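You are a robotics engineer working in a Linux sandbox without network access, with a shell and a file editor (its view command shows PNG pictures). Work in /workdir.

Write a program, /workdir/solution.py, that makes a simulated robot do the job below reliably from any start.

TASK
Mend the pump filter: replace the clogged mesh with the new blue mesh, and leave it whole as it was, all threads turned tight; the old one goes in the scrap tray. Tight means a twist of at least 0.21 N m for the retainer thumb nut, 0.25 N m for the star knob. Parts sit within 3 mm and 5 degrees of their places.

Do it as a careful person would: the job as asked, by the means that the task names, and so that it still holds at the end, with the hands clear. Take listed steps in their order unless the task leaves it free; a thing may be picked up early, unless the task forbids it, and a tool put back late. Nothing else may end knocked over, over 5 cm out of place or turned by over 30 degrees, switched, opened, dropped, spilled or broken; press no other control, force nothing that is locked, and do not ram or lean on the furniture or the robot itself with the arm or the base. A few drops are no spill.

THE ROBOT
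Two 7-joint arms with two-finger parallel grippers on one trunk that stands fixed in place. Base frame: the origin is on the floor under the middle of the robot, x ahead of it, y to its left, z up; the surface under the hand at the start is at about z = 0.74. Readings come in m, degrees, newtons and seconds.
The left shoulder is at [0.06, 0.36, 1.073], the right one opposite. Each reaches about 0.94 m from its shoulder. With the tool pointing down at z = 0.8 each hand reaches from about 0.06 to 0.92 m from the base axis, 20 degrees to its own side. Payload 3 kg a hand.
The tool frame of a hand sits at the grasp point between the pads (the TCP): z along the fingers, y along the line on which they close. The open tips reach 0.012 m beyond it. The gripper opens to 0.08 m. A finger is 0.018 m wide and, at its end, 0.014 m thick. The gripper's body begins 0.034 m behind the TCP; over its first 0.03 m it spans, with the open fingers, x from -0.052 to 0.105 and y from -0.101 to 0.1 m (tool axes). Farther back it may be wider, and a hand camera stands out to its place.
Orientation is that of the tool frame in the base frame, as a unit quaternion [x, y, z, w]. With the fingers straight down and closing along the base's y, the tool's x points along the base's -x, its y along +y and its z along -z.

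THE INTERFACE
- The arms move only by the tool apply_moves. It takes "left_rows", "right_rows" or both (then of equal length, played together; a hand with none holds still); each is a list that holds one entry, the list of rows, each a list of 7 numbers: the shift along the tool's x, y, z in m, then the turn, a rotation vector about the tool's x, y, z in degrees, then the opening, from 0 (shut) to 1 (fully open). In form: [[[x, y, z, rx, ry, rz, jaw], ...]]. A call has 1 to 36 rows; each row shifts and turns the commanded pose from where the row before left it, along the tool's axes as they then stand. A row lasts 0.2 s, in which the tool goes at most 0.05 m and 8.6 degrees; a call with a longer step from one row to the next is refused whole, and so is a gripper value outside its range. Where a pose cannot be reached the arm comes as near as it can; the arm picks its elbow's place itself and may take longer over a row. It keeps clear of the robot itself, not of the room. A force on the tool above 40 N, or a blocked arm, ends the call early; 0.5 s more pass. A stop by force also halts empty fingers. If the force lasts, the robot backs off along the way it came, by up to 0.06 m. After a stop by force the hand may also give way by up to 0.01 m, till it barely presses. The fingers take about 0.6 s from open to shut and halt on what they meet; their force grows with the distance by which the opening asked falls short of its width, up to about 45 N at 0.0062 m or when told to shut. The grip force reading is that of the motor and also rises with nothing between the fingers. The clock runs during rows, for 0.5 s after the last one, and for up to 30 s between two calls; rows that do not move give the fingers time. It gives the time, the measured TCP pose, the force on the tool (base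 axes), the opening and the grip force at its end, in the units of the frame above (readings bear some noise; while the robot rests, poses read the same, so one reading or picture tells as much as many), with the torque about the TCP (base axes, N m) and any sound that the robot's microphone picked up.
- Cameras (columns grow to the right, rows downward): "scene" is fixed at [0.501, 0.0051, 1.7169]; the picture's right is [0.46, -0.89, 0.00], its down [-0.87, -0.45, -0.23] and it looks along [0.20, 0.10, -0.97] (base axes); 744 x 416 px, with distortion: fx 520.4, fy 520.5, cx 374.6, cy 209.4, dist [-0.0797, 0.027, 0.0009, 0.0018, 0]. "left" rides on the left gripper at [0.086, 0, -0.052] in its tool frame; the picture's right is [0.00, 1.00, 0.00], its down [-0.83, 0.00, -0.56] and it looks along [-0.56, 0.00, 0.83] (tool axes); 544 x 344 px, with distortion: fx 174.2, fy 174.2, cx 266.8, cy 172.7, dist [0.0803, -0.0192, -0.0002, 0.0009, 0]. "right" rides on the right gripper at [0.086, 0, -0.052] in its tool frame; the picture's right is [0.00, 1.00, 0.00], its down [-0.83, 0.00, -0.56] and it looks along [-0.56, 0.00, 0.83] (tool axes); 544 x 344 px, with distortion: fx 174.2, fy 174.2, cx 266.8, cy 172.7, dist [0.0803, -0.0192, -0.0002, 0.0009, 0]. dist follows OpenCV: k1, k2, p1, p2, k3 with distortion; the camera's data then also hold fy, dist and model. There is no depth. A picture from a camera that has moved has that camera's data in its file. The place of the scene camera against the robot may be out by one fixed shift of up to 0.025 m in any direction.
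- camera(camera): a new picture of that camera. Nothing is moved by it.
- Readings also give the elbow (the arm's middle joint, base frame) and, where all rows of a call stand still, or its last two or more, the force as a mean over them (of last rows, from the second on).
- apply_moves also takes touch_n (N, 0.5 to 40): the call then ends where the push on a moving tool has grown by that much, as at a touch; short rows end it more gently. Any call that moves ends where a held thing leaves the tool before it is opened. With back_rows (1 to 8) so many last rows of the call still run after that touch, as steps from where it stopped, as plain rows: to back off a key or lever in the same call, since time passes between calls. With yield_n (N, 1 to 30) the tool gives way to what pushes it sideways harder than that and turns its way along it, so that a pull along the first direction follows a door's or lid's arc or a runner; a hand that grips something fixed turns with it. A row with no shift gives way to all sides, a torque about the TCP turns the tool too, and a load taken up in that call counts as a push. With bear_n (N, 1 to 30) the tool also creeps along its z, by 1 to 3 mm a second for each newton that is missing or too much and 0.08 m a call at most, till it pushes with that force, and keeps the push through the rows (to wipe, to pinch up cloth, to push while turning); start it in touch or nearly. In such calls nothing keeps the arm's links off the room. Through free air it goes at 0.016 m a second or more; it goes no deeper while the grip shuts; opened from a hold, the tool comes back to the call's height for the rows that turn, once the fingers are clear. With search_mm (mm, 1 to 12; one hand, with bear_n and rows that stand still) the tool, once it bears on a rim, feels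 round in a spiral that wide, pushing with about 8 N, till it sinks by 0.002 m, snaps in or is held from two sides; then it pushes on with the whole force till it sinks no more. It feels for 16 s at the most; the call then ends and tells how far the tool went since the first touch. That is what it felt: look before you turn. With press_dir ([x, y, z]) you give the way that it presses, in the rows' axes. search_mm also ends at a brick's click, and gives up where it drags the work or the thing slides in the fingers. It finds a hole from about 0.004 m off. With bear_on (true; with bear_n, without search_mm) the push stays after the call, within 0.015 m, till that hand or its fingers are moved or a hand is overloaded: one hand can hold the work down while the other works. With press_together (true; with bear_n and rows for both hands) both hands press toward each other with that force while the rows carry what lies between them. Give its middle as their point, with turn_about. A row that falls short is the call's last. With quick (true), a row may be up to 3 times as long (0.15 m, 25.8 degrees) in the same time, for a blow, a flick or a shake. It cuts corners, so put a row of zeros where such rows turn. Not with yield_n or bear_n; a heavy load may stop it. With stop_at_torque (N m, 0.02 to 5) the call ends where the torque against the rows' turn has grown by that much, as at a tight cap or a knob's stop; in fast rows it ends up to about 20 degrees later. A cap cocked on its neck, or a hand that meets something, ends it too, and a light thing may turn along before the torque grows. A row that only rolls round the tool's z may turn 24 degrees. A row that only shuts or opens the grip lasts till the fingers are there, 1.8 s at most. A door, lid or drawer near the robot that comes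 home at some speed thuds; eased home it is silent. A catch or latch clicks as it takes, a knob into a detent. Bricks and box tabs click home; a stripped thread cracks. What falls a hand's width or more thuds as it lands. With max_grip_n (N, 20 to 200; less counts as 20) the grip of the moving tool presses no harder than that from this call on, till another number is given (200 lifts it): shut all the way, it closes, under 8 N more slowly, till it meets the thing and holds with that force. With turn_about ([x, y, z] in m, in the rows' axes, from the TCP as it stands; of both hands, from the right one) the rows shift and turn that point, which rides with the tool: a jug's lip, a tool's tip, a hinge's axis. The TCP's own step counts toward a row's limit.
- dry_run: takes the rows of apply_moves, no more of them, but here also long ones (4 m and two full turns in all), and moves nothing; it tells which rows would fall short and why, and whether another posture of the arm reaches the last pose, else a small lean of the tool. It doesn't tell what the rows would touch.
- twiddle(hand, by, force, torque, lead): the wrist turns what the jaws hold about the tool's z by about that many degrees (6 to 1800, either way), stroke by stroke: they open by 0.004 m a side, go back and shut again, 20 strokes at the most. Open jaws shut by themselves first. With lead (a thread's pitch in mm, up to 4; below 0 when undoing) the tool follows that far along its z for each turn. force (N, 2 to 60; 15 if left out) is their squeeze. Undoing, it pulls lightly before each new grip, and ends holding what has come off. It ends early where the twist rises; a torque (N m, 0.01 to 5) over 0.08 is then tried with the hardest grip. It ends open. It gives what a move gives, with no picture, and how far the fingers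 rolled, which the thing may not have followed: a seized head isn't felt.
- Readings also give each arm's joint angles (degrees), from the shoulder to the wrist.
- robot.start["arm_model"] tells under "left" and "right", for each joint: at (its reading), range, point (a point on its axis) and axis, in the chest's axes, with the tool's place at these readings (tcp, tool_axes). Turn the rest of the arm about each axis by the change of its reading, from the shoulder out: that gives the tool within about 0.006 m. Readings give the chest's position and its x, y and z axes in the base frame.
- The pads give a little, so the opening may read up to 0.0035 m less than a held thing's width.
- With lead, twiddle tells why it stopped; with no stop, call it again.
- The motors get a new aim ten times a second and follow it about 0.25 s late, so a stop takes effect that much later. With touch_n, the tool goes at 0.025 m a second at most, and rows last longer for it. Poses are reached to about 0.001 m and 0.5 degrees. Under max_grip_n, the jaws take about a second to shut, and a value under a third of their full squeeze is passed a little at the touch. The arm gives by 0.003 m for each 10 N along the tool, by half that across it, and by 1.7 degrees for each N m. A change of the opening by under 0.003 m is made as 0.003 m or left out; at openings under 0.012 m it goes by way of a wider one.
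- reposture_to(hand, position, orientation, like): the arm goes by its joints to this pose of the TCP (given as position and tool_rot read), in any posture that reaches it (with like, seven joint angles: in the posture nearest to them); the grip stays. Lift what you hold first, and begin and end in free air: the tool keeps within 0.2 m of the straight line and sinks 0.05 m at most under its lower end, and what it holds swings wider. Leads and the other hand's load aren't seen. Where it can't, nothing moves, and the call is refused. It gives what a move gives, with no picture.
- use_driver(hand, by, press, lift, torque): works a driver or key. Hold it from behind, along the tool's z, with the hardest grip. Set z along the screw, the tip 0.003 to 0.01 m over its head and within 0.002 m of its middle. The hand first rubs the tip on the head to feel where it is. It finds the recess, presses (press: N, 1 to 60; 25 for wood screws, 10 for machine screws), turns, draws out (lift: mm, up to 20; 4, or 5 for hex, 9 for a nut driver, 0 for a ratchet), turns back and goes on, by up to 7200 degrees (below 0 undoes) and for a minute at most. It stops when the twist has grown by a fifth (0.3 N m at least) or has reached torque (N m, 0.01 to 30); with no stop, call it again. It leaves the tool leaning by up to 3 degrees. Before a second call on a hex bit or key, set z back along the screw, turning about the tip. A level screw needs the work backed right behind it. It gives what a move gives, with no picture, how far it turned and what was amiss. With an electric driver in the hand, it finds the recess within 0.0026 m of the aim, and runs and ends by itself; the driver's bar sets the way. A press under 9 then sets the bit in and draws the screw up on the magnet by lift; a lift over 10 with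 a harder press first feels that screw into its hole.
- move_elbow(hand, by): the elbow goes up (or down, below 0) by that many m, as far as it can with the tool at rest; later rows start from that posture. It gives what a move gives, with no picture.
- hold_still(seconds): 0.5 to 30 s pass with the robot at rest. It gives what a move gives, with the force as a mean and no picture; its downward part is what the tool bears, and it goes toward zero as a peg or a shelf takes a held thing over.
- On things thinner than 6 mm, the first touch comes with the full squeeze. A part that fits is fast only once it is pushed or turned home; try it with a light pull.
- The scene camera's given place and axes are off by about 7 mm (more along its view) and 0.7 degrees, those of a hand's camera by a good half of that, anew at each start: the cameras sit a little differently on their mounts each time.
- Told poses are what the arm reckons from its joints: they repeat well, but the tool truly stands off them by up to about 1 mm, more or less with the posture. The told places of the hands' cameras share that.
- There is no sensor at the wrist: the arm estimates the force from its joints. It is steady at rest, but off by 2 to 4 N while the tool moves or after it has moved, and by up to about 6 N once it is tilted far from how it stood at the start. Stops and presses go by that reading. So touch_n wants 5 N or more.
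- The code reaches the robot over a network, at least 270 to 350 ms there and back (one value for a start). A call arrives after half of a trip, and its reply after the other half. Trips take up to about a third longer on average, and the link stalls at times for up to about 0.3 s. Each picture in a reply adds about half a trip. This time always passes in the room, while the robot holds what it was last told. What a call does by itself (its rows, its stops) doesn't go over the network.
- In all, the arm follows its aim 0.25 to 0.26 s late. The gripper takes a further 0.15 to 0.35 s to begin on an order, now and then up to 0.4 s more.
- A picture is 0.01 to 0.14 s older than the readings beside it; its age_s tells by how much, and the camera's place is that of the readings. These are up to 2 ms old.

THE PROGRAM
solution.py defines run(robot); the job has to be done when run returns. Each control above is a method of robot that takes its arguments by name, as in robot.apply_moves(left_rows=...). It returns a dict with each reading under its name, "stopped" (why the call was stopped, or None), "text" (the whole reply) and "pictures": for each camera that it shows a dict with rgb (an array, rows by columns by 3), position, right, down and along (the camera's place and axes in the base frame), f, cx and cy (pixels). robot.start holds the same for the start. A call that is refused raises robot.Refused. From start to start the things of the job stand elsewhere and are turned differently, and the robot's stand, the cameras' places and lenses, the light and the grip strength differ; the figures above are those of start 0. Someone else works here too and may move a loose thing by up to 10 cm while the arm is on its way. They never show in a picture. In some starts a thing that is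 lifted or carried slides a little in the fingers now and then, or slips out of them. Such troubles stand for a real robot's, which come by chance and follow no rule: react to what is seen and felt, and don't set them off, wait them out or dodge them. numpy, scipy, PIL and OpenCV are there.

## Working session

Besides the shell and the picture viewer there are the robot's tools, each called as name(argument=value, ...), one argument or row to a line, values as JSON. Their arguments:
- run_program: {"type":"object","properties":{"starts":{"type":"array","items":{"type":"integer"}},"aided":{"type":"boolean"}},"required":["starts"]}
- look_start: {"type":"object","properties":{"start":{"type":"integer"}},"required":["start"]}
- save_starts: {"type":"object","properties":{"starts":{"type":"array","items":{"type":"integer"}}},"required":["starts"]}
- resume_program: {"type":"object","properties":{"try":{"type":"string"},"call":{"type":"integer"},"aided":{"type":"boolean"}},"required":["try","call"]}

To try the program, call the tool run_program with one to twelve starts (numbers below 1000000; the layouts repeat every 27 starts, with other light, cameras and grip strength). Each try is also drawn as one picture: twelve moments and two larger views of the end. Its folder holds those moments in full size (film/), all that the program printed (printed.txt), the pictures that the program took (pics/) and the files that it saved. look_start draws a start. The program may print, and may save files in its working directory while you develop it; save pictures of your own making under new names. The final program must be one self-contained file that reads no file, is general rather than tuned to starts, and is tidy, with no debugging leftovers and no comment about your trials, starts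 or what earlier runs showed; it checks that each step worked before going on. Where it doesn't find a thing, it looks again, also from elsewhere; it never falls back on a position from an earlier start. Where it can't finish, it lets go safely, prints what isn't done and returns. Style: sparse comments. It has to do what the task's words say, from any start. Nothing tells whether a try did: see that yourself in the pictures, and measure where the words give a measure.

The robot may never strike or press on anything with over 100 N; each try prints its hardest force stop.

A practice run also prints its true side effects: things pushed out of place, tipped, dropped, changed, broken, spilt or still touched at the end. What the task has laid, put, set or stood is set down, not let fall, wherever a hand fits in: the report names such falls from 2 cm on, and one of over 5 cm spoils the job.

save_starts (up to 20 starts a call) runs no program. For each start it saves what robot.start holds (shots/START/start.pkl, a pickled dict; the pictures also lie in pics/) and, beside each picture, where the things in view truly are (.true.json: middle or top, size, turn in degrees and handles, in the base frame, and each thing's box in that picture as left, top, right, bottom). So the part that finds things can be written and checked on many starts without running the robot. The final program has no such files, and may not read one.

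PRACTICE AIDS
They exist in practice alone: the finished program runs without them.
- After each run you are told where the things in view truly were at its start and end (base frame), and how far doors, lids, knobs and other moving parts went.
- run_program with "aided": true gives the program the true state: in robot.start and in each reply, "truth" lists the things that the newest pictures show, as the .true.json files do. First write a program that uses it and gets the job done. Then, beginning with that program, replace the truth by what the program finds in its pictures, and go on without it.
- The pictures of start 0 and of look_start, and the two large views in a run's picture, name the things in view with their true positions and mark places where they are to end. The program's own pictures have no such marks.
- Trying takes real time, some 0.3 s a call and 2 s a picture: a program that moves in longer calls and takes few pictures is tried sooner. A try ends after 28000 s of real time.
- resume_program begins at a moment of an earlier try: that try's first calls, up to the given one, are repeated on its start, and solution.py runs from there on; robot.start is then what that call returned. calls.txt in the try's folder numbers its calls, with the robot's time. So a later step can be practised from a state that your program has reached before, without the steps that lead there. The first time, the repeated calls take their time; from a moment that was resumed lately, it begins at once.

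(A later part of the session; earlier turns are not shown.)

```bash
cd /workdir && cat src/c_parts.py; cat dev/e7.py; cat dev/spy.py; cat dev/v.py
```

```text
# ---------------------------------------------------------------- the loose parts

LOBE_DEPTH, HUB_RADIUS, MOUTH_RADIUS, RING_WIDTH = 0.0045, 0.009, 0.022, 0.0055


def rings(part):
    """Circular edges as (radius, z, end that it lies on, whether the side shows it too)."""
    r, top = part.radius, part.length / 2
    found = [(r, top, 1, True), (part.bore, top, 1, False), (r, top - part.side, -1, True),
             (MOUTH_RADIUS if part is BOWL else part.bore, -top, -1, False)]
    if part is KNOB:
        found.append((HUB_RADIUS, -top, -1, False))
    if part is NEW_MESH:
        found += [(r, end * (top - RING_WIDTH), 0, True) for end in (-1, 1)]
    return found


def eye_in(frames, view):
    return np.einsum("mi,mij->mj", view.frame[:3, 3] - frames[:, :3, 3], frames[:, :3, :3])


def on_side(eye, radius, heights, angles):
    """Points on a cylinder, at angles from the line that faces the eye."""
    angles = np.arctan2(eye[:, 1], eye[:, 0])[:, None] + angles + np.zeros_like(heights)
    return np.stack([radius * np.cos(angles), radius * np.sin(angles), heights + 0 * angles], -1)


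def part_contours(part, frames, view):
    """Pixels, normals and weights of a part's edges for a stack of poses."""
    eye = eye_in(frames, view)
    points, tangents, weights = [], [], []
    for radius, z, end, sided in rings(part):
        ring = circle(radius, z, 36 if radius > 0.01 else 18)
        if part is KNOB and sided:
            ring[:, :2] *= 1 - LOBE_DEPTH / radius * np.sin(np.arange(36) * np.pi / 6)[:, None] ** 2
        tangent = (np.roll(ring, -1, 0) - np.roll(ring, 1, 0)) / radius
        sight = unit(eye[:, None] - ring)
        by_side = ((sight * np.cross(tangent, UP)).sum(-1) > 0) & ((sight[..., :2] * ring[:, :2]).sum(-1) > 0)
        points.append(ring + 0 * sight)
        tangents.append(tangent + 0 * sight)
        weights.append((end * sight[..., 2] > 0.12) | (sided & by_side))
    if part is not KNOB:
        away = np.hypot(eye[:, 0], eye[:, 1])[:, None]
        heights = span(part.side / 2 - 0.003, 0.003) + (part.length - part.side) / 2
        for side in (-1, 1):
            points.append(on_side(eye, part.radius, heights, side * np.arccos(np.minimum(part.radius / away, 1))))
            tangents.append(UP + 0 * points[-1])
            weights.append(away + 0 * heights > 1.5 * part.radius)
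    points, tangents, weights = (np.concatenate(column, 1) for column in (points, tangents, weights))
    pixels, normals = view.trace(apply(frames, points), tangents @ np.swapaxes(frames[:, :3, :3], 1, 2))
    return pixels, normals, (weights * view.read(view.clear, pixels)).astype(float)


def colour_score(part, frames, views):
    """How well the colours on a part agree with each pose, from -1 to 1."""
    top, total, weight = part.length / 2, 0.0, 0.0
    wide = part.radius - (LOBE_DEPTH if part is KNOB else 0)
    all_round = np.arange(8) * np.pi / 4
    angles, heights = grid((-0.7, 0, 0.7), (-1, 1)).T
    for view in views:
        eye = eye_in(frames, view)
        end = np.sign(eye[:, 2:])
        end_on = (abs(eye[:, 2:]) - top) / np.linalg.norm(eye, axis=1, keepdims=True) > 0.3
        side_on = np.hypot(eye[:, :1], eye[:, 1:2]) > 0.4 * abs(eye[:, 2:])
        mouth = (end < 0) & (part is BOWL)
        face = on_side(eye, (wide + part.bore) / 2, end * top, all_round)
        side = on_side(eye, wide, top - part.side * (0.5 + 0.22 * heights), angles)
        patches = [
            (face, "glossy" if part is KNOB else part.colour, 1.0 * end_on * ~mouth),
            (on_side(eye, 0.3 * part.bore, end * top, all_round[::2]), "hole", 1.0 * end_on),
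            (side, {NEW_MESH: "dark", BOWL: "metal"}.get(part, part.colour), min(top * 40, 1.2) * side_on),
            (on_side(eye, part.radius, np.cos(all_round).round() * -end * top, all_round), "edge", 0.8 * end ** 2),
        ]
        if part is NEW_MESH:
            patches.append((on_side(eye, wide, heights * (top - RING_WIDTH / 2), angles), "blue", 1.3 * side_on))
        for points, colour, weights in patches:
            pixels = view.project(apply(frames, points))
            weights = weights * view.read(view.clear, pixels)
            total += (weights * view.read(view.colour[colour], pixels)).sum(1)
            weight += weights.sum(1)
    return total / np.maximum(weight, 14)


def edge_score(part, frames, views):
    total, weight = 0.0, 0.0
    for view in views:
        pixels, normals, weights = part_contours(part, frames, view)
        wanted = (normals[..., 0] - 1j * normals[..., 1]) ** 2
        total += (weights * (view.read(view.direction, pixels) * wanted).real).sum(1)
        weight += weights.sum(1)
    return total / np.maximum(weight, 40)


def nudged(frame, steps):
    """The pose shifted and turned about its own origin, along the base's axes, for each of steps."""
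    steps = np.atleast_2d(steps)
    return pose(frame[:3, 3] + steps[:, :3], turns(steps[:, 3:]) @ frame[:3, :3])


def around(frame, reach, swing=0):
    """Poses near one that rests on something, shifted and turned on that surface."""
    return nudged(frame, grid(span(reach, 0.0015), span(reach, 0.0015), [0], [0], [0], span(swing, 3)))


def rank(part, options, views, count):
    """The poses that agree best by colour, and how well they agree by colour and edges."""
    colours = colour_score(part, options, views)
    kept = np.argsort(-colours)[:count]
    options, colours = options[kept], colours[kept]
    if part is KNOB:
        options = np.vstack([options @ flat(0, 0, 0, spin) for spin in range(0, 60, 12)])
        colours = np.tile(colours, 5)
    return options, edge_score(part, options, views) + 0.5 * colours


def fit_part(part, options, views, spread, axes=np.eye(3)):
    """The best of a stack of poses, refined, and its score. spread holds shifts and turns along axes."""
    options, scores = rank(part, options, views, 300)
    frame = options[scores.argmax()]

    def placed(values):
        return nudged(frame, np.r_[axes @ values[:3], axes @ values[3:6]]) @ flat(0, 0, 0, values[6])

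    def contours(values, view):
        return [column[0] for column in part_contours(part, placed(values), view)]

    values, share = fit_edges(views, contours, np.zeros(7), np.r_[spread, 10 * (part is KNOB)], (2.5, 2, 1.5, 1.5))
    frames = placed(values)
    return frames[0], (share + edge_score(part, frames, views)[0] + colour_score(part, frames, views)[0]) / 3


def lies(frame):
    return abs(frame[..., 2, 2]) < 0.7


def fit_resting(part, frame, views, reach):
    swing = 9 * lies(frame)
    return fit_part(part, around(frame, reach, swing), views, (0.003, 0.003, 0.0003, 0, 0, swing))


def attitudes(part, headings):
    """The ways in which a part can rest at the origin: upright, lying along each heading, upside down."""
    found = [flat(0, 0, part.length / 2)]
    found += [pose(part.radius * UP, turn(0, 0, heading) @ turn(0, 90, 0)) for heading in headings]
    return found + [pose(part.length / 2 * UP, DOWN)] * (not part.two_ended)


def search_part(part, views, floor):
    """Likely poses of a part that rests on one of the floor's points, with their scores, best first."""
    near = np.zeros(len(floor), bool)
    for view in views:
        marked = (view.colour[part.colour] > 0) & (view.colour["edge"] > 0) if part is not BOWL else view.colour["edge"] > 0
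        gaps = cv2.distanceTransform(1 - (marked * view.clear), cv2.DIST_L2, 3)
        pixels = view.project(floor + part.radius * UP)
        away = np.linalg.norm(floor - view.frame[:3, 3], axis=1)
        near |= ((view.read(gaps, pixels) * away / view.focal[0] < part.radius + part.length / 3)
                 & (view.read(view.clear, pixels) > 0) & (away < 0.45))
    if not near.any():
        return []
    best = []
    for attitude in attitudes(part, range(0, 180 if part.two_ended else 360, 15 if part.length > 0.03 else 30)):
        frames, scores = rank(part, pose(floor[near]) @ attitude, views, 150 if lies(attitude) else 500)
        for _ in range(4):
            best.append((scores.max() - 0.1 * lies(attitude), frames[scores.argmax()]))
            scores[distance(frames, best[-1][1]) < part.radius] = -1
    found = []
    for _, frame in sorted(best, key=lambda item: -item[0]):
        if len(found) < 8 and not any(distance(frame, other) < part.radius and frame[:3, 2] @ other[:3, 2] > 0.8
                                      for other, _ in found):
            found.append(fit_resting(part, frame, views, 0.003))
    return sorted(found, key=lambda item: -item[1])


def run(robot):
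    robot = Spy(robot); job = Job(robot); sc = job.scene; arm = job.arms[0]
    job.survey()
    def yaw(name):
        arm.set_opening(0.07); arm.move(shifted(arm.aim, z=0.05)); t = robot.camera(camera='right')['truth']; arm.move(shifted(arm.aim, z=-0.05), 0.01)
        T = {x['name']: x for x in (t['things'] if isinstance(t, dict) else t)}
        return T[name]['yaw'] - T['pump filter block']['yaw'], T['pump filter block']['yaw']
    def calib(part, name, torques):
        g = GRASPS[part][0]; h = part.seat + g.height
        job.reach(arm, part, arm.plumb(sc.on_stud(h), ROLL_HIGH), 0.04)
        y0, b = yaw(name); out = []
        for tq, force in torques:
            job.wind_back(arm, part, h, ROLL_HIGH)
            job.stroke(arm, part, -200)
            y1 = yaw(name)[0]
            job.wind_back(arm, part, h + 0.0005, ROLL_LOW)
            st = arm.call("twiddle", hand='right', by=900, force=force, torque=tq, lead=part.pitch * 1000)
            rolled = [l.split()[-1] for l in arm.reading['text'].split('\n') if 'rolled' in l]
            arm.aim, arm.opening = arm.pose, min(arm.read("gripper_width"), FULL_OPENING)
            y, b2 = yaw(name)
            out.append('%.2f/%d: undone %d, then %+d (rolled %s%s, block %+d)' % (tq, force, (y1 - y0) % 360, (y - y0 + 180) % 360 - 180, rolled[0], '' if 'asked' in st else ' NOSTOP', b2 - b)); b = b2
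        LOG('RESULT', name, '; '.join(out))
    def lean_test(lean, on_top):
        pl, cf = sc.bench_places(NUT, [arm]); pl = pl[sc.floor(pl[:, :3, 3])[:, 2] > TABLE]
        pl = pl[np.argsort(distance(pl, sc.fixtures['board'] ))]
        for r in (0.78, 0.7, 0.62) if lean == 50 else (0.76,):
            f = pl[np.argmin(abs(np.linalg.norm((pl[:, :3, 3] - arm.shoulder)[:, :2], axis=1) - r) * 3 + distance(pl, sc.fixtures['board']))]
            p = f[:3, 3] * (1, 1, 0) + (BOARD_TOP + 0.012) * UP
            hand = arm.compose(p[None], (lean * np.cross(arm.outward(p), UP))[None], np.array([-180.0 if on_top else 0.0]))[0]
            try:
                job.travel(arm, shifted(hand, z=0.05))
                q = arm.read('joint angles'); hgt = job.lower(arm, hand)
                LOG('RESULT lean', lean, on_top, 'r %.2f' % np.linalg.norm((p - arm.shoulder)[:2]), 'slack %.0f' % (arm.slack(hand[None])[0] * 1000), 'TCP over board %.1f' % (hgt * 1000 + 12), 'tilt %.1f' % angle_between(arm.pose[:3, 2], -UP), [round(x) for x in arm.read('joint angles')], arm.read('elbow'))
            except Mishap as m: LOG('RESULT lean', lean, r, m, [round(x) for x in arm.read('joint angles')])
            arm.move(shifted(arm.aim, z=0.05))
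    calib(KNOB, 'star knob', ((0.35, 25), (0.28, 25), (0.35, 40)))
    job.bring(KNOB, 'bench'); job.bring(BOWL, 'bench')
    calib(NUT, 'retainer thumb nut', ((0.3, 25), (0.22, 25), (0.3, 40), (0.36, 40), (0.26, 15)))
    if sc.block[1, 3] > -0.1:
        arm.opening = 0.047
        for lean, on_top in ((25, 0), (28, 0), (31, 0), (50, 1), (55, 1), (60, 1)): lean_test(lean, on_top)
        job.measure_block(); LOG('RESULT back', [round(x) for x in arm.read('joint angles')])
    job.withdraw()


import pickle, time
np.set_printoptions(precision=4, suppress=True, linewidth=200)
T0 = time.time()
def LOG(*a):
    with open('log.txt', 'a') as f: print(*a, file=f)
class Spy:
    """Development only: logs each call and keeps each picture with the readings beside it."""
    def __init__(s, robot):
        s.robot, s.start, s.Refused, s.last, s.n, s.seen = robot, robot.start, robot.Refused, robot.start, 0, {}
        s.truth(robot.start)
    def truth(s, r):
        t = r.get('truth')
        for th in (t['things'] if isinstance(t, dict) else t or []):
            if 'centre' not in th or th['centre'][2] < 0.7 and 'mesh' not in th['name'] and 'retainer' not in th['name'] and 'knob' not in th['name'] and 'bowl' not in th['name']: continue
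            k = (tuple(th['centre']), th.get('tilt'), th.get('yaw') if 'block' in th['name'] or th['name'] in ('star knob', 'retainer thumb nut') else 0)
            if s.seen.get(th['name']) != k: LOG('   truth', th['name'], th['centre'], 'yaw', th.get('yaw'), 'tilt', th.get('tilt'))
            s.seen[th['name']] = k
    def camera(s, camera):
        r = s.robot.camera(camera=camera); s.n += 1
        d = dict(r['pictures'][camera]); d['truth'] = r.get('truth'); d['side'] = camera
        for h in ('left', 'right'):
            d[h+'_p'] = np.array(s.last[h+'_position']); d[h+'_R'] = Rotation.from_quat(s.last[h+'_tool_rot']).as_matrix(); d[h+'_w'] = s.last[h+'_gripper_width']
        pickle.dump(d, open('x_%03d.pkl' % s.n, 'wb'))
        LOG('#%d picture' % s.n, camera); s.truth(r)
        return r
    def __getattr__(s, name):
        def call(**k):
            try: r = getattr(s.robot, name)(**k)
            except s.Refused as e:
                LOG('REFUSED', name, e); raise
            s.n += 1
            if 'left_position' not in r:
                LOG('#%d' % s.n, name, r.get('text')); return r
            s.last = r
            h = k.get('hand') or ('left' if 'left_rows' in k else 'right')
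            rows = k.get(h + '_rows', [[]])[0]
            R = Rotation.from_quat(r[h+'_tool_rot']).as_matrix()
            LOG('#%d [%.0f] t %.1f' % (s.n, time.time() - T0, r['clock']), name if name != 'apply_moves' else '%d rows' % len(rows), h[0], ' '.join('%s=%s' % (a, b) for a, b in k.items() if not a.endswith(('rows', 'hand', 'dir'))),
                'p', r[h+'_position'], 'tilt %.1f' % angle_between(R[:, 2], -UP), 'F', r[h+'_wrist_force'], 'Tz', r[h+'_wrist_torque'][2], 'w', r[h+'_gripper_width'], 'g', r[h+'_finger_force'], 'q', [round(q) for q in r[h+'_joint angles'][4:]], 'STOP ' + r['stopped'][:60] if r['stopped'] else '')
            for l in r['text'].split('\n'):
                if not l.startswith(('left_', 'right_', 'chest', 'clock')) and not any(w in l for w in ('allow a turn', 'stops so far', 'as much as was asked')) and l.strip(): LOG('   >>', l[:300])
            return r
        return call
import sys,re
# v.py RUN from to [all] : log lines between call numbers;  v.py RUN find WORD
ls=open(f'/workdir/runs/{sys.argv[1]}/log.txt').read().split('\n')
KEEP=('filter block','mesh','filter bowl','star knob','retainer')
n=0
for l in ls:
    m=re.match(r'#(\d+)',l)
    if m: n=int(m.group(1))
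    if l.startswith('   truth') and not any(k in l for k in KEEP): continue
    l=l.replace('np.float64','').replace('Grasp(lean=','G(').replace('height=','').replace('inset=','').replace('fits_stud=','')
    if sys.argv[2]=='find':
        if re.search(sys.argv[3],l): print(n,l[:170])
    elif int(sys.argv[2])<=n<=int(sys.argv[3]):
        if len(sys.argv)>4:
            l=re.sub(r' \[\d+\] t',' t',l); l=re.sub(r' STOP .*',' STOP',l); print(l[:185].replace(', ',' '))
        elif not m and not l.startswith('   >>'): print(n,l[:150])
```

```bash
cd /workdir && ls runs | tail -20; python3 dev/v.py 011_start0 find 'RESULT' | cut -c1-260; python3 dev/v.py 011_start0 20 60 a | cut -c1-200
```

```text
008_start4
009_start0
009_start1
010_start0
010_start1
010_start13
010_start16
010_start18
010_start19
010_start2
010_start21
010_start26
010_start4
010_start5
010_start8
011_start0
011_start16
011_start2
011_start21
011_start26
69 RESULT star knob 0.35/25: undone 200, then +2 (rolled 188.0, block -1); 0.28/25: undone 5, then +5 (rolled 1.0, block +154); 0.35/40: undone 8, then +10 (rolled 1.0, bloc
213 RESULT retainer thumb nut 0.30/25: undone 197, then +1 (rolled 189.0, block +1); 0.22/25: undone 198, then -6 (rolled 188.0, block +0); 0.30/40: undone 195, then -7 (roll
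214 RESULT lean 25 0.76 stopped in row 20 (right hand): the force on the tool passed its limit at 40 N (the readings are from after the stop); the commanded pose is now the m
217 RESULT lean 28 0.76 stopped in row 2 (right hand): the force on the tool passed its limit at 50 N (the readings are from after the stop); the commanded pose is now the me
220 RESULT lean 31 0.76 stopped in row 2 (right hand): the force on the tool passed its limit at 49 N (the readings are from after the stop); the commanded pose is now the me
222 RESULT lean 50 0.78 stopped in row 18 (right hand): the force on the tool passed its limit at 44 N (the readings are from after the stop); the commanded pose is now the m
224 RESULT lean 50 0.7 stopped in row 5 (right hand): the force on the tool passed its limit at 50 N (the readings are from after the stop); the commanded pose is now the mea
228 RESULT lean 50 0.62 the right arm fell short of its aim [3, 34, -2, 129, -2, -33, -178]
230 RESULT lean 55 0.76 stopped in row 7 (right hand): the force on the tool passed its limit at 54 N (the readings are from after the stop); the commanded pose is now the me
234 RESULT lean 60 0.76 the right arm fell short of its aim [5, 48, 0, 106, 0, -33, -180]
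239 RESULT back [41, 40, -21, 82, 16, 61, -103]
#20 picture right
#21 t 42.0 6 rows r  p [0.7183 -0.0546 0.8963] tilt 0.1 F [-1.9 -1.9 1.2] Tz 0.08 w 0.07 g 0.0 q [5 56 98] 
#22 t 43.7 2 rows r  p [0.7183 -0.0546 0.8965] tilt 0.1 F [-1.8 -1.8 1.1] Tz 0.07 w 0.0551 g 0.1 q [5 56 98] 
#23 t 44.8 1 rows r  p [0.7183 -0.0546 0.8965] tilt 0.1 F [-1.8 -1.8 1.0] Tz 0.08 w 0.0551 g 0.1 q [5 56 98] 
#24 t 46.9 1 rows r max_grip_n=200 p [0.7199 -0.0552 0.8955] tilt 0.2 F [3.1 -0.8 0.1] Tz 0.15 w 0.0409 g 44.8 q [5 56 98] 
#25 t 49.8 9 rows r  p [0.7185 -0.0531 0.8964] tilt 0.3 F [2.8 5.0 0.7] Tz -0.12 w 0.0409 g 44.8 q [-24 59 -88] 
#26 t 51.7 1 rows r  p [0.7186 -0.0528 0.8963] tilt 0.4 F [-1.2 -0.5 0.6] Tz -0.13 w 0.0698 g 0.0 q [-24 59 -88] 
#27 t 53.2 3 rows r  p [0.7193 -0.0555 0.9472] tilt 0.0 F [-0.8 0.4 -1.0] Tz -0.03 w 0.0698 g 0.0 q [-22 64 -89] 
#28 picture right
   truth star knob [0.72 -0.054 0.89] yaw 88.0 tilt 0
#29 t 55.8 6 rows r  p [0.7191 -0.0548 0.8966] tilt 0.0 F [-1.5 0.5 -0.2] Tz 0.0 w 0.0698 g 0.0 q [-24 59 -88] 
#30 t 58.3 6 rows r  p [0.7189 -0.0552 0.8968] tilt 0.2 F [-1.5 -1.9 -0.3] Tz -0.02 w 0.0547 g 0.1 q [-37 63 -182] 
#31 t 59.4 1 rows r  p [0.7188 -0.0549 0.8975] tilt 0.3 F [-2.5 -2.0 0.2] Tz 0.0 w 0.0547 g 0.1 q [-37 63 -182] 
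#32 t 61.3 1 rows r max_grip_n=200 p [0.719 -0.055 0.8975] tilt 0.3 F [-3.3 -2.5 1.2] Tz 0.03 w 0.0401 g 45.0 q [-37 63 -182] 
#33 t 78.7 twiddle r by=900 force=25 torque=0.35 lead=1.0 p [0.72 -0.0544 0.8966] tilt 0.6 F [-1.5 -0.9 0.5] Tz -0.08 w 0.0614 g 0.1 q [-15 56 -42] STOP
   >> fingers rolled: 188.0
   >> strokes: 3
   >> stopped: the twist at the wrist rose to the torque asked for
#34 t 80.6 1 rows r  p [0.72 -0.0544 0.8966] tilt 0.6 F [-1.5 -1.0 0.5] Tz -0.09 w 0.0704 g 0.0 q [-15 56 -42] 
#35 t 82.2 3 rows r  p [0.72 -0.0551 0.9466] tilt 0.6 F [-0.9 1.4 -1.1] Tz -0.02 w 0.0704 g 0.1 q [-14 61 -43] 
#36 picture right
   truth pump filter block [0.72 -0.055 0.817] yaw -113.0 tilt 0
   truth filter bowl [0.72 -0.054 0.831] yaw -113.0 tilt 1
   truth star knob [0.72 -0.054 0.89] yaw -111.0 tilt 1
#37 t 85.0 6 rows r  p [0.7192 -0.055 0.8961] tilt 0.6 F [-1.4 0.0 -0.5] Tz 0.01 w 0.0704 g 0.1 q [-15 56 -42] 
#38 t 88.0 8 rows r  p [0.7197 -0.0546 0.897] tilt 0.7 F [-1.9 -1.1 -0.6] Tz 0.09 w 0.0554 g 0.0 q [8 55 96] 
#39 t 89.1 1 rows r  p [0.7186 -0.0549 0.8957] tilt 0.4 F [-1.8 -0.9 -0.6] Tz -0.09 w 0.0554 g 0.0 q [7 56 96] 
#40 t 91.1 1 rows r max_grip_n=200 p [0.7197 -0.0547 0.896] tilt 0.3 F [1.0 -0.4 1.1] Tz 0.08 w 0.0409 g 44.5 q [7 57 96] 
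#41 t 93.8 9 rows r  p [0.7179 -0.0551 0.8952] tilt 0.3 F [-0.4 -0.2 -0.4] Tz -0.42 w 0.0403 g 42.3 q [-21 58 -88] 
#42 t 95.2 1 rows r  p [0.7186 -0.0552 0.8974] tilt 0.3 F [-0.8 -0.2 0.6] Tz -0.03 w 0.0704 g 0.0 q [-22 58 -89] 
#43 t 96.7 3 rows r  p [0.7182 -0.0554 0.9473] tilt 0.3 F [-1.8 0.1 -1.8] Tz 0.02 w 0.0704 g 0.1 q [-20 63 -90] 
#44 picture right
   truth pump filter block [0.721 -0.059 0.817] yaw 41.0 tilt 0
   truth filter bowl [0.72 -0.06 0.831] yaw 41.0 tilt 1
   truth star knob [0.721 -0.059 0.89] yaw 46.0 tilt 1
#45 t 99.4 6 rows r  p [0.7184 -0.0549 0.8971] tilt 0.3 F [-0.9 1.3 0.5] Tz 0.17 w 0.0704 g 0.0 q [-21 58 -89] 
#46 t 101.8 6 rows r  p [0.7177 -0.0545 0.8968] tilt 0.2 F [-0.2 -0.8 -1.0] Tz 0.02 w 0.0553 g 0.0 q [-35 62 -183] 
#47 t 102.9 1 rows r  p [0.718 -0.0548 0.8967] tilt 0.2 F [0.0 -0.8 -1.0] Tz 0.02 w 0.0553 g 0.0 q [-35 62 -182] 
#48 t 105.0 1 rows r max_grip_n=200 p [0.7214 -0.0581 0.8969] tilt 0.3 F [4.7 -4.4 0.2] Tz 0.15 w 0.0412 g 45.3 q [-36 62 -182] 
#49 t 117.7 twiddle r by=900 force=25 torque=0.28 lead=1.0 p [0.7219 -0.0574 0.8966] tilt 0.5 F [-2.9 -0.8 -0.3] Tz 0.0 w 0.0634 g 0.0 q [-35 62 -181] STOP
   >> fingers rolled: 1.0
   >> strokes: 2
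   >> stopped: the twist at the wrist rose to the torque asked for
#50 t 119.1 1 rows r  p [0.7219 -0.0574 0.8966] tilt 0.5 F [-2.7 -0.9 -0.4] Tz 0.0 w 0.0704 g 0.0 q [-35 62 -181] 
#51 t 120.6 3 rows r  p [0.7215 -0.0576 0.9475] tilt 0.5 F [-1.8 0.0 -0.9] Tz -0.11 w 0.0704 g 0.1 q [-32 67 -182] 
#52 picture right
   truth pump filter block [0.72 -0.059 0.817] yaw 41.0 tilt 0
   truth star knob [0.72 -0.059 0.89] yaw 46.0 tilt 1
#53 t 123.3 6 rows r  p [0.7218 -0.0578 0.8969] tilt 0.5 F [-2.0 -0.5 0.3] Tz 0.14 w 0.0704 g 0.0 q [-34 62 -181] 
#54 t 127.3 14 rows r  p [0.7216 -0.0579 0.8964] tilt 0.3 F [-1.4 -0.1 -2.3] Tz 0.1 w 0.0554 g 0.0 q [9 56 95] 
#55 t 128.4 1 rows r  p [0.7184 -0.0552 0.896] tilt 0.2 F [-1.8 -0.6 -1.5] Tz -0.03 w 0.0554 g 0.1 q [9 56 96] 
#56 t 130.1 1 rows r max_grip_n=200 p [0.7191 -0.0548 0.8962] tilt 0.4 F [1.4 0.7 0.1] Tz 0.1 w 0.041 g 44.7 q [9 56 96] 
#57 t 133.6 9 rows r  p [0.7187 -0.0553 0.8959] tilt 0.0 F [-1.6 -2.7 -1.1] Tz -0.15 w 0.04 g 44.8 q [-20 58 -89] 
#58 t 135.8 1 rows r  p [0.7189 -0.0554 0.8971] tilt 0.1 F [-1.3 -0.2 1.1] Tz 0.0 w 0.07 g 0.1 q [-20 58 -90] 
#59 t 137.3 3 rows r  p [0.7187 -0.0552 0.9473] tilt 0.1 F [-1.5 -0.7 0.5] Tz 0.01 w 0.07 g 0.0 q [-19 63 -90] 
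#60 picture right
   truth pump filter block [0.716 -0.051 0.817] yaw -141.0 tilt 0
   truth filter bowl [0.716 -0.05 0.831] yaw -141.0 tilt 1
   truth star knob [0.716 -0.05 0.89] yaw -133.0 tilt 1
```

```bash
cd /workdir && for s in 0 2 16 21 26; do echo == $s; grep -h 'RESULT \(star\|ret\)' runs/011_start$s/log.txt | sed 's/undone //g; s/rolled //g; s/then //g; s/RESULT //'; done; for s in 0 1 2 4 5 8 13 16 18 19 21 26; do echo == 010 $s $(grep -h 'truth pump filter block' runs/010_start$s/log.txt | awk '{print $(NF-2)}' | uniq | tr '\n' ' ') '|' $(grep -h 'fingers rolled' runs/010_start$s/log.txt | awk '{print $NF}' | tr '\n' ' '); done
```

```text
== 0
star knob 0.35/25: 200, +2 (188.0, block -1); 0.28/25: 5, +5 (1.0, block +154); 0.35/40: 8, +10 (1.0, block -181)
retainer thumb nut 0.30/25: 197, +1 (189.0, block +1); 0.22/25: 198, -6 (188.0, block +0); 0.30/40: 195, -7 (195.0, block +0); 0.36/40: 194, -13 (213.0, block +1); 0.26/15: 188, -4 (188.0, block +0)
== 2
star knob 0.35/25: 201, -6 (213.0, block +0); 0.28/25: 194, -15 (188.0, block +1); 0.35/40: 179, -9 (188.0, block -1)
retainer thumb nut 0.30/25: 198, +4 (387.0, block -1); 0.22/25: 205, +7 (188.0, block +0); 0.30/40: 207, +4 (188.0, block +0); 0.36/40: 205, +0 (213.0, block +0); 0.26/15: 198, +12 (198.0, block +0)
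== 16
star knob 0.35/25: 195, +2 (206.0, block +0); 0.28/25: 200, -7 (207.0, block +1); 0.35/40: 193, -15 (206.0, block +0)
retainer thumb nut 0.30/25: 192, +5 (183.0, block +0); 0.22/25: 193, +7 (188.0, block +0); 0.30/40: 193, +4 (188.0, block +0); 0.36/40: 193, +0 (188.0, block +0); 0.26/15: 193, +8 (188.0, block +0)
== 21
star knob 0.35/25: 199, -17 (188.0, block +0); 0.28/25: 184, -7 (195.0, block +0); 0.35/40: 189, -14 (188.0, block -1)
retainer thumb nut 0.30/25: 187, +4 (188.0, block +0); 0.22/25: 188, +5 (164.0, block +0); 0.30/40: 188, +3 (188.0, block +0); 0.36/40: 188, +0 (188.0, block +0); 0.26/15: 188, +6 (188.0, block +0)
== 26
star knob 0.35/25: 200, -1 (213.0, block +0); 0.28/25: 200, -3 (199.0, block +0); 0.35/40: 197, -22 (188.0, block -1)
retainer thumb nut 0.30/25: 201, +4 (188.0, block +0); 0.22/25: 204, +6 (188.0, block +1); 0.30/40: 206, +5 (188.0, block -1); 0.36/40: 204, +0 (188.0, block +1); 0.26/15: 201, +7 (189.0, block +0)
== 010 0 -112.0 -107.0 -105.0 -106.0 -104.0 | 900.0 827.0 469.0 2.0 900.0 900.0 21.0
== 010 1 -62.0 -63.0 | 546.0 364.0
== 010 2 -110.0 -109.0 -108.0 | 900.0 900.0 187.0 900.0 801.0
== 010 4 -63.0 | 456.0
== 010 5 -45.0 -46.0 | 680.0 900.0 900.0 348.0
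== 010 8 -41.0 -135.0 |
== 010 13 -36.0 | 867.0 750.0
== 010 16 -119.0 -118.0 -119.0 -121.0 -120.0 -121.0 -120.0 -122.0 | 900.0 168.0 354.0
== 010 18 -65.0 -158.0 -157.0 -158.0 -166.0 -164.0 -162.0 |
== 010 19 -65.0 | 861.0 365.0
== 010 21 -40.0 -42.0 -41.0 -40.0 -38.0 -37.0 | 900.0 730.0 599.0 636.0
== 010 26 -43.0 -44.0 | 778.0 384.0
```

```bash
cd /workdir && python3 dev/v.py 011_start21 208 240 a | grep -v truth | cut -c1-220; grep -h 'truth' runs/011_start21/log.txt | grep -i 'bowl\|knob\|board\|blue\|block' | tail -8; ls runs/011_start21
```

```text
#208 t 493.2 1 rows r max_grip_n=200 p [0.6929 0.0364 0.8708] tilt 0.1 F [2.6 -4.0 -0.9] Tz 0.03 w 0.0269 g 47.3 q [-36 63 -183] 
#209 t 518.8 twiddle r by=900 force=15 torque=0.26 lead=1.25 p [0.6924 0.0365 0.8701] tilt 0.3 F [-1.8 -2.7 0.0] Tz -0.14 w 0.0426 g 0.1 q [-25 60 -114] STOP
   >> fingers rolled: 188.0
   >> strokes: 4
   >> stopped: the twist at the wrist rose to the torque asked for
#210 t 520.1 1 rows r  p [0.6924 0.0365 0.8701] tilt 0.3 F [-1.8 -2.6 -0.1] Tz -0.14 w 0.0696 g 0.0 q [-25 60 -114] 
#211 t 521.5 3 rows r  p [0.6929 0.0366 0.92] tilt 0.3 F [-1.5 -2.9 -1.0] Tz 0.02 w 0.0696 g 0.0 q [-24 64 -115] 
#212 picture right
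#213 t 524.0 6 rows r  p [0.6923 0.0361 0.8708] tilt 0.3 F [0.3 -1.2 0.6] Tz -0.02 w 0.0696 g 0.1 q [-25 60 -114] 
RESULT retainer thumb nut 0.30/25: undone 187 then +4 (rolled 188.0 block +0); 0.22/25: undone 188 then +5 (rolled 164.0 block +0); 0.30/40: undone 188 then +3 (rolled 188.0 block
#214 t 529.4 23 rows r  p [0.7884 -0.2187 0.8143] tilt 25.0 F [-0.2 -0.1 1.9] Tz 0.03 w 0.0466 g 0.0 q [-1 10 1] 
#215 t 530.4 1 rows r  p [0.7891 -0.2186 0.813] tilt 25.2 F [-4.0 -0.3 7.7] Tz -0.37 w 0.0466 g 0.1 q [-2 10 2] 
#216 t 531.9 15 rows r touch_n=6.5 p [0.7893 -0.218 0.8122] tilt 25.4 F [-1.5 -0.5 -0.9] Tz 0.03 w 0.0466 g 0.0 q [-2 10 3] STOP
#217 t 533.4 15 rows r touch_n=6.5 p [0.7902 -0.2199 0.8125] tilt 25.4 F [-1.5 0.3 0.0] Tz -0.08 w 0.0466 g 0.1 q [-2 10 2] STOP
RESULT lean 25 0 r 0.74 slack 25 TCP over board 64.5 tilt 25.4 [13 47 -3 98 -2 10 2] [0.3401 -0.2981 1.2279]
#218 t 534.8 3 rows r  p [0.7886 -0.2174 0.8613] tilt 25.3 F [-0.5 1.9 0.4] Tz -0.05 w 0.0466 g 0.0 q [-2 14 2] 
#219 t 536.9 6 rows r  p [0.7902 -0.22 0.8121] tilt 28.5 F [-2.2 -2.1 7.4] Tz -0.06 w 0.0466 g 0.0 q [-2 5 3] 
#220 t 538.4 15 rows r touch_n=6.5 p [0.7902 -0.2188 0.8116] tilt 28.7 F [0.8 0.9 2.7] Tz -0.04 w 0.0466 g 0.2 q [-2 5 3] STOP
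#221 t 539.8 15 rows r touch_n=6.5 p [0.7897 -0.2206 0.8121] tilt 28.6 F [-0.6 0.3 2.3] Tz -0.04 w 0.0466 g 0.0 q [-2 5 3] STOP
RESULT lean 28 0 r 0.74 slack 22 TCP over board 64.1 tilt 28.6 [14 47 -3 100 -2 5 3] [0.3412 -0.297 1.2282]
#222 t 541.2 3 rows r  p [0.7885 -0.2179 0.8619] tilt 28.5 F [-0.2 0.9 -0.8] Tz -0.15 w 0.0466 g 0.0 q [-2 9 3] 
#223 t 543.2 6 rows r  p [0.7901 -0.2197 0.812] tilt 31.6 F [-1.4 -1.1 2.2] Tz 0.15 w 0.0466 g 0.1 q [-2 0 3] 
#224 t 544.7 15 rows r touch_n=6.5 p [0.7896 -0.2188 0.8112] tilt 31.8 F [-1.6 -1.5 0.9] Tz 0.1 w 0.0466 g 0.1 q [-2 0 4] STOP
#225 t 546.2 15 rows r touch_n=6.5 p [0.7895 -0.2191 0.8115] tilt 31.5 F [-1.3 0.1 -0.9] Tz 0.04 w 0.0466 g 0.2 q [-2 0 3] STOP
RESULT lean 31 0 r 0.74 slack 19 TCP over board 63.5 tilt 31.5 [14 48 -4 101 -2 0 3] [0.3411 -0.294 1.226]
#226 t 547.8 3 rows r  p [0.789 -0.2178 0.8616] tilt 31.4 F [-2.1 -1.0 0.0] Tz -0.01 w 0.0466 g 0.1 q [-2 4 3] 
#227 t 552.8 20 rows r  p [0.8462 -0.3116 0.8555] tilt 52.0 F [-1.0 -1.1 2.9] Tz 0.03 w 0.0466 g 0.0 q [-130 1 -60] STOP
   >> stopped in row 20 (right hand): the force on the tool passed its limit at 46 N (the readings are from after the stop); the commanded pose is now the measured one
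RESULT lean 50 0.78 stopped in row 20 (right hand): the force on the tool passed its limit at 46 N (the readings are from after the stop); the commanded pose is now the measured one [-9
#228 t 554.2 3 rows r  p [0.8452 -0.3112 0.9054] tilt 51.9 F [-1.2 -1.6 -1.7] Tz 0.09 w 0.0466 g 0.0 q [-119 -4 -66] 
#229 t 556.4 7 rows r  p [0.749 -0.252 0.8096] tilt 50.4 F [-1.2 -0.3 0.9] Tz -0.03 w 0.0466 g 0.1 q [-155 14 -46] 
#230 t 559.9 14 rows r touch_n=6.5 p [0.75 -0.2523 0.7632] tilt 50.4 F [-0.8 -1.0 0.7] Tz 0.1 w 0.0466 g 0.0 q [-159 17 -45] STOP
#231 t 561.6 5 rows r touch_n=6.5 p [0.75 -0.2528 0.7632] tilt 50.4 F [-1.1 -2.1 0.0] Tz 0.22 w 0.0466 g 0.2 q [-159 17 -45] STOP
RESULT lean 50 1 r 0.70 slack -8 TCP over board 15.2 tilt 50.4 [-20 55 28 95 -159 17 -45] [0.355 -0.4261 1.1958]
#232 t 563.0 3 rows r  p [0.7495 -0.2531 0.8129] tilt 50.3 F [-0.1 -0.7 -1.7] Tz 0.05 w 0.0466 g 0.1 q [-154 14 -46] 
#233 t 564.8 5 rows r  p [0.6751 -0.2856 0.8093] tilt 50.5 F [-0.3 0.2 -0.6] Tz -0.06 w 0.0466 g 0.1 q [-163 22 -37] 
#234 t 568.2 14 rows r touch_n=6.5 p [0.676 -0.285 0.7632] tilt 50.5 F [-0.2 -0.2 -2.5] Tz 0.13 w 0.0466 g 0.1 q [-164 27 -47] STOP
#235 t 569.9 5 rows r touch_n=6.5 p [0.6764 -0.2846 0.7632] tilt 50.5 F [-0.6 -1.3 -1.9] Tz 0.16 w 0.0466 g 0.0 q [-163 27 -47] STOP
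RESULT lean 50 1 r 0.62 slack -18 TCP over board 15.2 tilt 50.5 [-36 51 40 114 -163 27 -47] [0.3199 -0.4869 1.2241]
#236 t 571.3 3 rows r  p [0.6752 -0.2848 0.8131] tilt 50.4 F [0.5 -1.6 -3.6] Tz 0.21 w 0.0466 g 0.1 q [-159 23 -47] 
#237 t 573.9 8 rows r  p [0.7871 -0.2183 0.8102] tilt 55.3 F [-1.9 -1.2 -0.1] Tz 0.17 w 0.0466 g 0.1 q [-154 18 -58] 
#238 t 577.4 15 rows r touch_n=6.5 p [0.787 -0.2182 0.7653] tilt 55.0 F [1.0 0.0 -0.2] Tz 0.06 w 0.0466 g 0.1 q [-159 20 -56] STOP
#239 t 579.0 6 rows r touch_n=6.5 p [0.7868 -0.2185 0.7653] tilt 55.0 F [1.1 -0.7 -0.3] Tz 0.09 w 0.0466 g 0.2 q [-159 20 -56] STOP
RESULT lean 55 1 r 0.74 slack -8 TCP over board 17.3 tilt 55.0 [-24 64 37 88 -159 20 -56] [0.3668 -0.4399 1.1529]
#240 t 580.5 3 rows r  p [0.7869 -0.219 0.8147] tilt 55.2 F [-1.7 -0.1 -1.8] Tz -0.04 w 0.0466 g 0.0 q [-154 17 -57] 
   truth filter bowl [0.692, 0.037, 0.83] yaw -40.0 tilt 0
   truth star knob [0.693, 0.037, 0.889] yaw -55.0 tilt 0
   truth pump filter block [0.693, 0.036, 0.817] yaw -41.0 tilt 0
   truth star knob [0.719, -0.161, 0.788] yaw 109.0 tilt 0
   truth star knob [0.718, -0.161, 0.757] yaw 108.0 tilt 0
   truth filter bowl [0.822, -0.257, 0.829] yaw -65.0 tilt 0
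   truth filter bowl [0.822, -0.257, 0.797] yaw -65.0 tilt 0
   truth filter bowl [0.817, -0.296, 0.797] yaw -62.0 tilt 0
calls.txt
film
film.png
log.txt
pics
printed.txt
solution.py
x_003.pkl
x_005.pkl
x_007.pkl
x_009.pkl
x_011.pkl
x_013.pkl
x_015.pkl
x_020.pkl
x_028.pkl
x_036.pkl
x_044.pkl
x_052.pkl
x_060.pkl
x_068.pkl
x_071.pkl
x_073.pkl
x_109.pkl
x_113.pkl
x_115.pkl
x_117.pkl
x_123.pkl
x_127.pkl
x_132.pkl
x_140.pkl
x_148.pkl
x_156.pkl
x_164.pkl
x_172.pkl
x_180.pkl
x_188.pkl
x_196.pkl
x_204.pkl
x_212.pkl
x_246.pkl
x_248.pkl
```

```bash
cd /workdir && python3 dev/v.py 010_start8 15 75 a | grep -v '>>' | cut -c1-170 | head -70
```

```text
#15 picture right
examine blue mesh [ 0.796  -0.2305  0.7769] [0. 0. 1.] scores [0.85 0.85 0.23 0.23]
#16 t 32.0 8 rows r  p [0.7531 0.0004 0.9419] tilt 11.9 F [-1.7 0.1 3.3] Tz -0.11 w 0.08 g 0.0 q [-7 49 14] 
#17 picture right
#18 t 34.4 5 rows r  p [0.7526 0.001 0.9422] tilt 12.0 F [-1.1 0.4 2.2] Tz 0.05 w 0.08 g 0.1 q [-21 50 -70] 
#19 picture right
block [0.7695 0.0098] -42.1 score 0.98 moved 0.3
on stud star knob -0.3 mm over seat [-0.2206 -0.1562] score 0.83
@ bring star knob bench [0.7695 0.0098 0.8895]
@ plan right G(0 0.0052 0 True) [0.7695 0.0098 0.8947] [ 0.7357 -0.3403  0.7627] bench
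#20 t 38.8 13 rows r  p [0.7693 0.0092 0.9184] tilt 0.2 F [-1.3 -1.4 0.6] Tz -0.12 w 0.0611 g 0.1 q [6 75 98] 
#21 t 40.7 5 rows r touch_n=8 p [0.7693 0.0091 0.8946] tilt 0.1 F [-1.4 -1.4 1.3] Tz -0.03 w 0.0611 g 0.0 q [6 72 98] 
#22 t 42.5 1 rows r max_grip_n=35 p [0.7696 0.0091 0.8949] tilt 0.1 F [2.0 0.7 0.9] Tz -0.12 w 0.0413 g 33.3 q [6 73 98] 
#23 t 46.1 13 rows r  p [0.7693 0.0091 0.8955] tilt 0.3 F [-0.8 -1.1 2.6] Tz -0.16 w 0.0413 g 33.8 q [-28 75 -192] 
#24 t 50.4 14 rows r  p [0.7696 0.0088 0.8959] tilt 0.1 F [-3.3 -0.3 1.5] Tz -0.17 w 0.0554 g 0.1 q [8 73 98] 
#25 t 52.2 1 rows r  p [0.7696 0.0103 0.8955] tilt 0.1 F [-3.3 -0.2 1.3] Tz -0.16 w 0.0554 g 0.1 q [8 73 98] 
#26 t 53.9 1 rows r max_grip_n=35 p [0.7693 0.0101 0.8956] tilt 0.1 F [-3.0 0.0 1.3] Tz -0.11 w 0.0413 g 32.9 q [8 73 98] 
#27 t 57.4 13 rows r  p [0.77 0.0099 0.8966] tilt 0.2 F [0.3 -1.9 -0.8] Tz -0.12 w 0.0413 g 33.0 q [-26 76 -193] 
#28 t 61.9 14 rows r  p [0.7695 0.0101 0.8972] tilt 0.2 F [-0.8 -2.2 -0.3] Tz -0.04 w 0.0554 g 0.0 q [9 74 98] 
#29 t 63.0 1 rows r  p [0.7697 0.0099 0.8971] tilt 0.2 F [-1.0 -1.9 0.6] Tz -0.03 w 0.0554 g 0.0 q [9 74 97] 
#30 t 64.9 1 rows r max_grip_n=35 p [0.7694 0.0098 0.8971] tilt 0.2 F [-1.1 -1.8 0.7] Tz -0.02 w 0.0413 g 33.1 q [9 74 97] 
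#31 t 68.4 13 rows r  p [0.7701 0.0098 0.8976] tilt 0.0 F [2.6 -1.1 0.6] Tz -0.23 w 0.0413 g 32.6 q [-26 76 -193] 
#32 t 72.5 14 rows r  p [0.7693 0.0098 0.8981] tilt 0.0 F [-0.5 -0.7 2.1] Tz -0.13 w 0.0554 g 0.0 q [9 74 98] 
#33 t 73.6 1 rows r  p [0.7692 0.0101 0.8986] tilt 0.0 F [-0.7 -0.5 2.4] Tz -0.14 w 0.0554 g 0.0 q [9 74 97] 
#34 t 75.2 1 rows r max_grip_n=35 p [0.7692 0.0101 0.8986] tilt 0.0 F [-0.4 -0.4 2.4] Tz -0.13 w 0.0413 g 33.6 q [9 74 97] 
#35 t 78.8 13 rows r  p [0.7701 0.01 0.8989] tilt 0.1 F [1.0 -1.9 -1.5] Tz -0.08 w 0.0413 g 33.4 q [-26 76 -193] 
#36 t 83.0 14 rows r  p [0.7693 0.0112 0.9004] tilt 0.2 F [-1.5 1.0 2.2] Tz -0.24 w 0.0554 g 0.1 q [9 75 98] 
#37 t 84.0 1 rows r  p [0.7696 0.0107 0.8997] tilt 0.2 F [-1.3 0.6 2.1] Tz -0.26 w 0.0554 g 0.1 q [9 75 97] 
#38 t 85.7 1 rows r max_grip_n=35 p [0.7692 0.0105 0.8997] tilt 0.2 F [-2.3 0.1 2.3] Tz -0.24 w 0.0413 g 32.3 q [9 75 97] 
#39 t 89.3 13 rows r  p [0.7704 0.0102 0.9007] tilt 0.1 F [0.7 -1.3 -1.5] Tz -0.07 w 0.0413 g 31.9 q [-25 76 -194] 
#40 t 91.2 4 rows r touch_n=7 p [0.7704 0.0101 0.9007] tilt 0.3 F [2.2 0.6 1.1] Tz -0.18 w 0.0413 g 31.9 q [-25 77 -194] STOP
#41 t 92.2 1 rows r  p [0.7704 0.0101 0.9007] tilt 0.3 F [1.9 -1.5 3.2] Tz -0.14 w 0.0413 g 31.8 q [-25 77 -194] 
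#42 t 96.1 14 rows r  p [0.7698 0.0106 0.8993] tilt 0.2 F [-1.6 1.1 1.9] Tz -0.14 w 0.0552 g 0.1 q [10 74 98] 
#43 t 97.2 1 rows r  p [0.7696 0.0107 0.8991] tilt 0.1 F [-1.5 1.2 1.9] Tz -0.11 w 0.0552 g 0.1 q [10 74 97] 
#44 t 98.8 1 rows r max_grip_n=35 p [0.7693 0.0106 0.8991] tilt 0.1 F [-2.2 0.6 1.9] Tz -0.08 w 0.0413 g 32.3 q [10 74 97] 
#45 t 102.3 13 rows r  p [0.7703 0.0103 0.8998] tilt 0.1 F [3.4 1.5 -2.8] Tz -0.24 w 0.0413 g 31.8 q [-25 76 -194] 
#46 t 104.0 4 rows r touch_n=7 p [0.7703 0.0103 0.8998] tilt 0.3 F [2.7 1.8 -0.2] Tz -0.2 w 0.0413 g 32.4 q [-25 77 -194] STOP
#47 t 105.2 1 rows r  p [0.7703 0.0103 0.8998] tilt 0.4 F [2.9 1.7 -1.2] Tz -0.2 w 0.0413 g 31.8 q [-25 77 -194] 
#48 t 109.8 14 rows r  p [0.7698 0.0108 0.9009] tilt 0.3 F [0.1 -1.9 0.2] Tz -0.16 w 0.0554 g 0.0 q [9 75 98] 
#49 t 110.8 1 rows r  p [0.7697 0.0106 0.9007] tilt 0.3 F [-0.2 -1.8 0.1] Tz -0.18 w 0.0554 g 0.0 q [9 75 97] 
#50 t 112.7 1 rows r max_grip_n=35 p [0.7691 0.01 0.9005] tilt 0.2 F [4.9 0.8 -0.1] Tz -0.14 w 0.0413 g 32.8 q [9 74 97] 
#51 t 116.2 13 rows r  p [0.7699 0.0098 0.9013] tilt 0.0 F [1.5 -2.8 1.1] Tz -0.16 w 0.0413 g 33.1 q [-25 76 -194] 
#52 t 118.0 4 rows r touch_n=7 p [0.77 0.0098 0.9013] tilt 0.1 F [0.1 -1.6 1.6] Tz -0.14 w 0.0413 g 33.0 q [-25 76 -194] STOP
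#53 t 119.0 1 rows r  p [0.7699 0.0098 0.9012] tilt 0.0 F [2.2 -1.6 1.9] Tz -0.13 w 0.0413 g 32.7 q [-25 76 -193] 
#54 t 123.1 14 rows r  p [0.7695 0.0099 0.9009] tilt 0.2 F [-1.0 -1.0 0.7] Tz 0.0 w 0.0552 g 0.1 q [10 74 98] 
#55 t 124.2 1 rows r  p [0.7696 0.01 0.9006] tilt 0.3 F [-1.0 -1.1 0.5] Tz -0.01 w 0.0552 g 0.0 q [10 74 97] 
#56 t 126.1 1 rows r max_grip_n=35 p [0.7693 0.0099 0.9006] tilt 0.1 F [-1.4 -1.6 0.6] Tz -0.02 w 0.0413 g 33.1 q [10 74 97] 
#57 t 129.6 13 rows r  p [0.7697 0.0099 0.9021] tilt 0.3 F [-0.1 -1.6 -0.1] Tz -0.02 w 0.0413 g 33.3 q [-25 76 -194] 
#58 t 131.3 4 rows r touch_n=7 p [0.7697 0.0102 0.908] tilt 0.1 F [-1.9 -0.1 -0.5] Tz -0.09 w 0.0413 g 32.8 q [-25 77 -193] 
unscrewed after 8
#59 t 132.9 4 rows r touch_n=25 p [0.7691 0.0104 0.9178] tilt 0.1 F [-1.3 -0.4 -0.4] Tz -0.14 w 0.0413 g 32.8 q [-25 78 -194] 
#60 t 134.0 1 rows r  p [0.7693 0.0103 0.9222] tilt 0.1 F [-1.2 -0.4 -0.4] Tz -0.15 w 0.0413 g 33.0 q [-25 78 -194] 
#61 t 139.8 24 rows r  p [0.736 -0.3405 0.7936] tilt 0.2 F [-2.1 1.1 1.6] Tz -0.3 w 0.0413 g 33.1 q [-2 40 -74] 
#62 picture right
   truth filter bowl [0.769 0.01 0.83] yaw -41.0 tilt 0
   truth star knob [0.736 -0.339 0.788] yaw 50.0 tilt 0
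in hand star knob [ 0.736  -0.3405  0.7884]
#63 t 143.7 11 rows r touch_n=6.5 p [0.7356 -0.3405 0.7625] tilt 0.2 F [-1.6 1.3 1.6] Tz 0.0 w 0.0413 g 32.7 q [-2 38 -74] STOP
put down star knob height -0.2
#64 t 145.1 1 rows r  p [0.7357 -0.3405 0.7625] tilt 0.2 F [-1.6 1.2 1.5] Tz 0.0 w 0.0612 g 0.1 q [-2 38 -74] 
#65 t 146.8 4 rows r  p [0.7362 -0.3395 0.8271] tilt 0.3 F [-1.5 -0.4 1.9] Tz -0.04 w 0.0612 g 0.0 q [-4 43 -78] 
#66 picture right
   truth star knob [0.736 -0.339 0.757] yaw 50.0 tilt 0
examine star knob [ 0.7354 -0.3398  0.7576] [0. 0. 1.] scores [0.88 0.88 0.54 0.52]
@ bring star knob bench [ 0.7354 -0.3398  0.7576]
#67 t 151.8 11 rows r  p [0.753 0.0011 0.9421] tilt 11.7 F [-0.4 -1.7 -0.6] Tz -0.03 w 0.0612 g 0.1 q [-11 49 -74] 
#68 picture right
#69 t 154.2 5 rows r  p [0.7532 0.0016 0.9425] tilt 11.8 F [-1.3 -0.9 1.2] Tz 0.04 w 0.0612 g 0.1 q [-26 52 -158] 
#70 picture right
block [0.7701 0.0097] -42.1 score 0.87 moved 0.5
```

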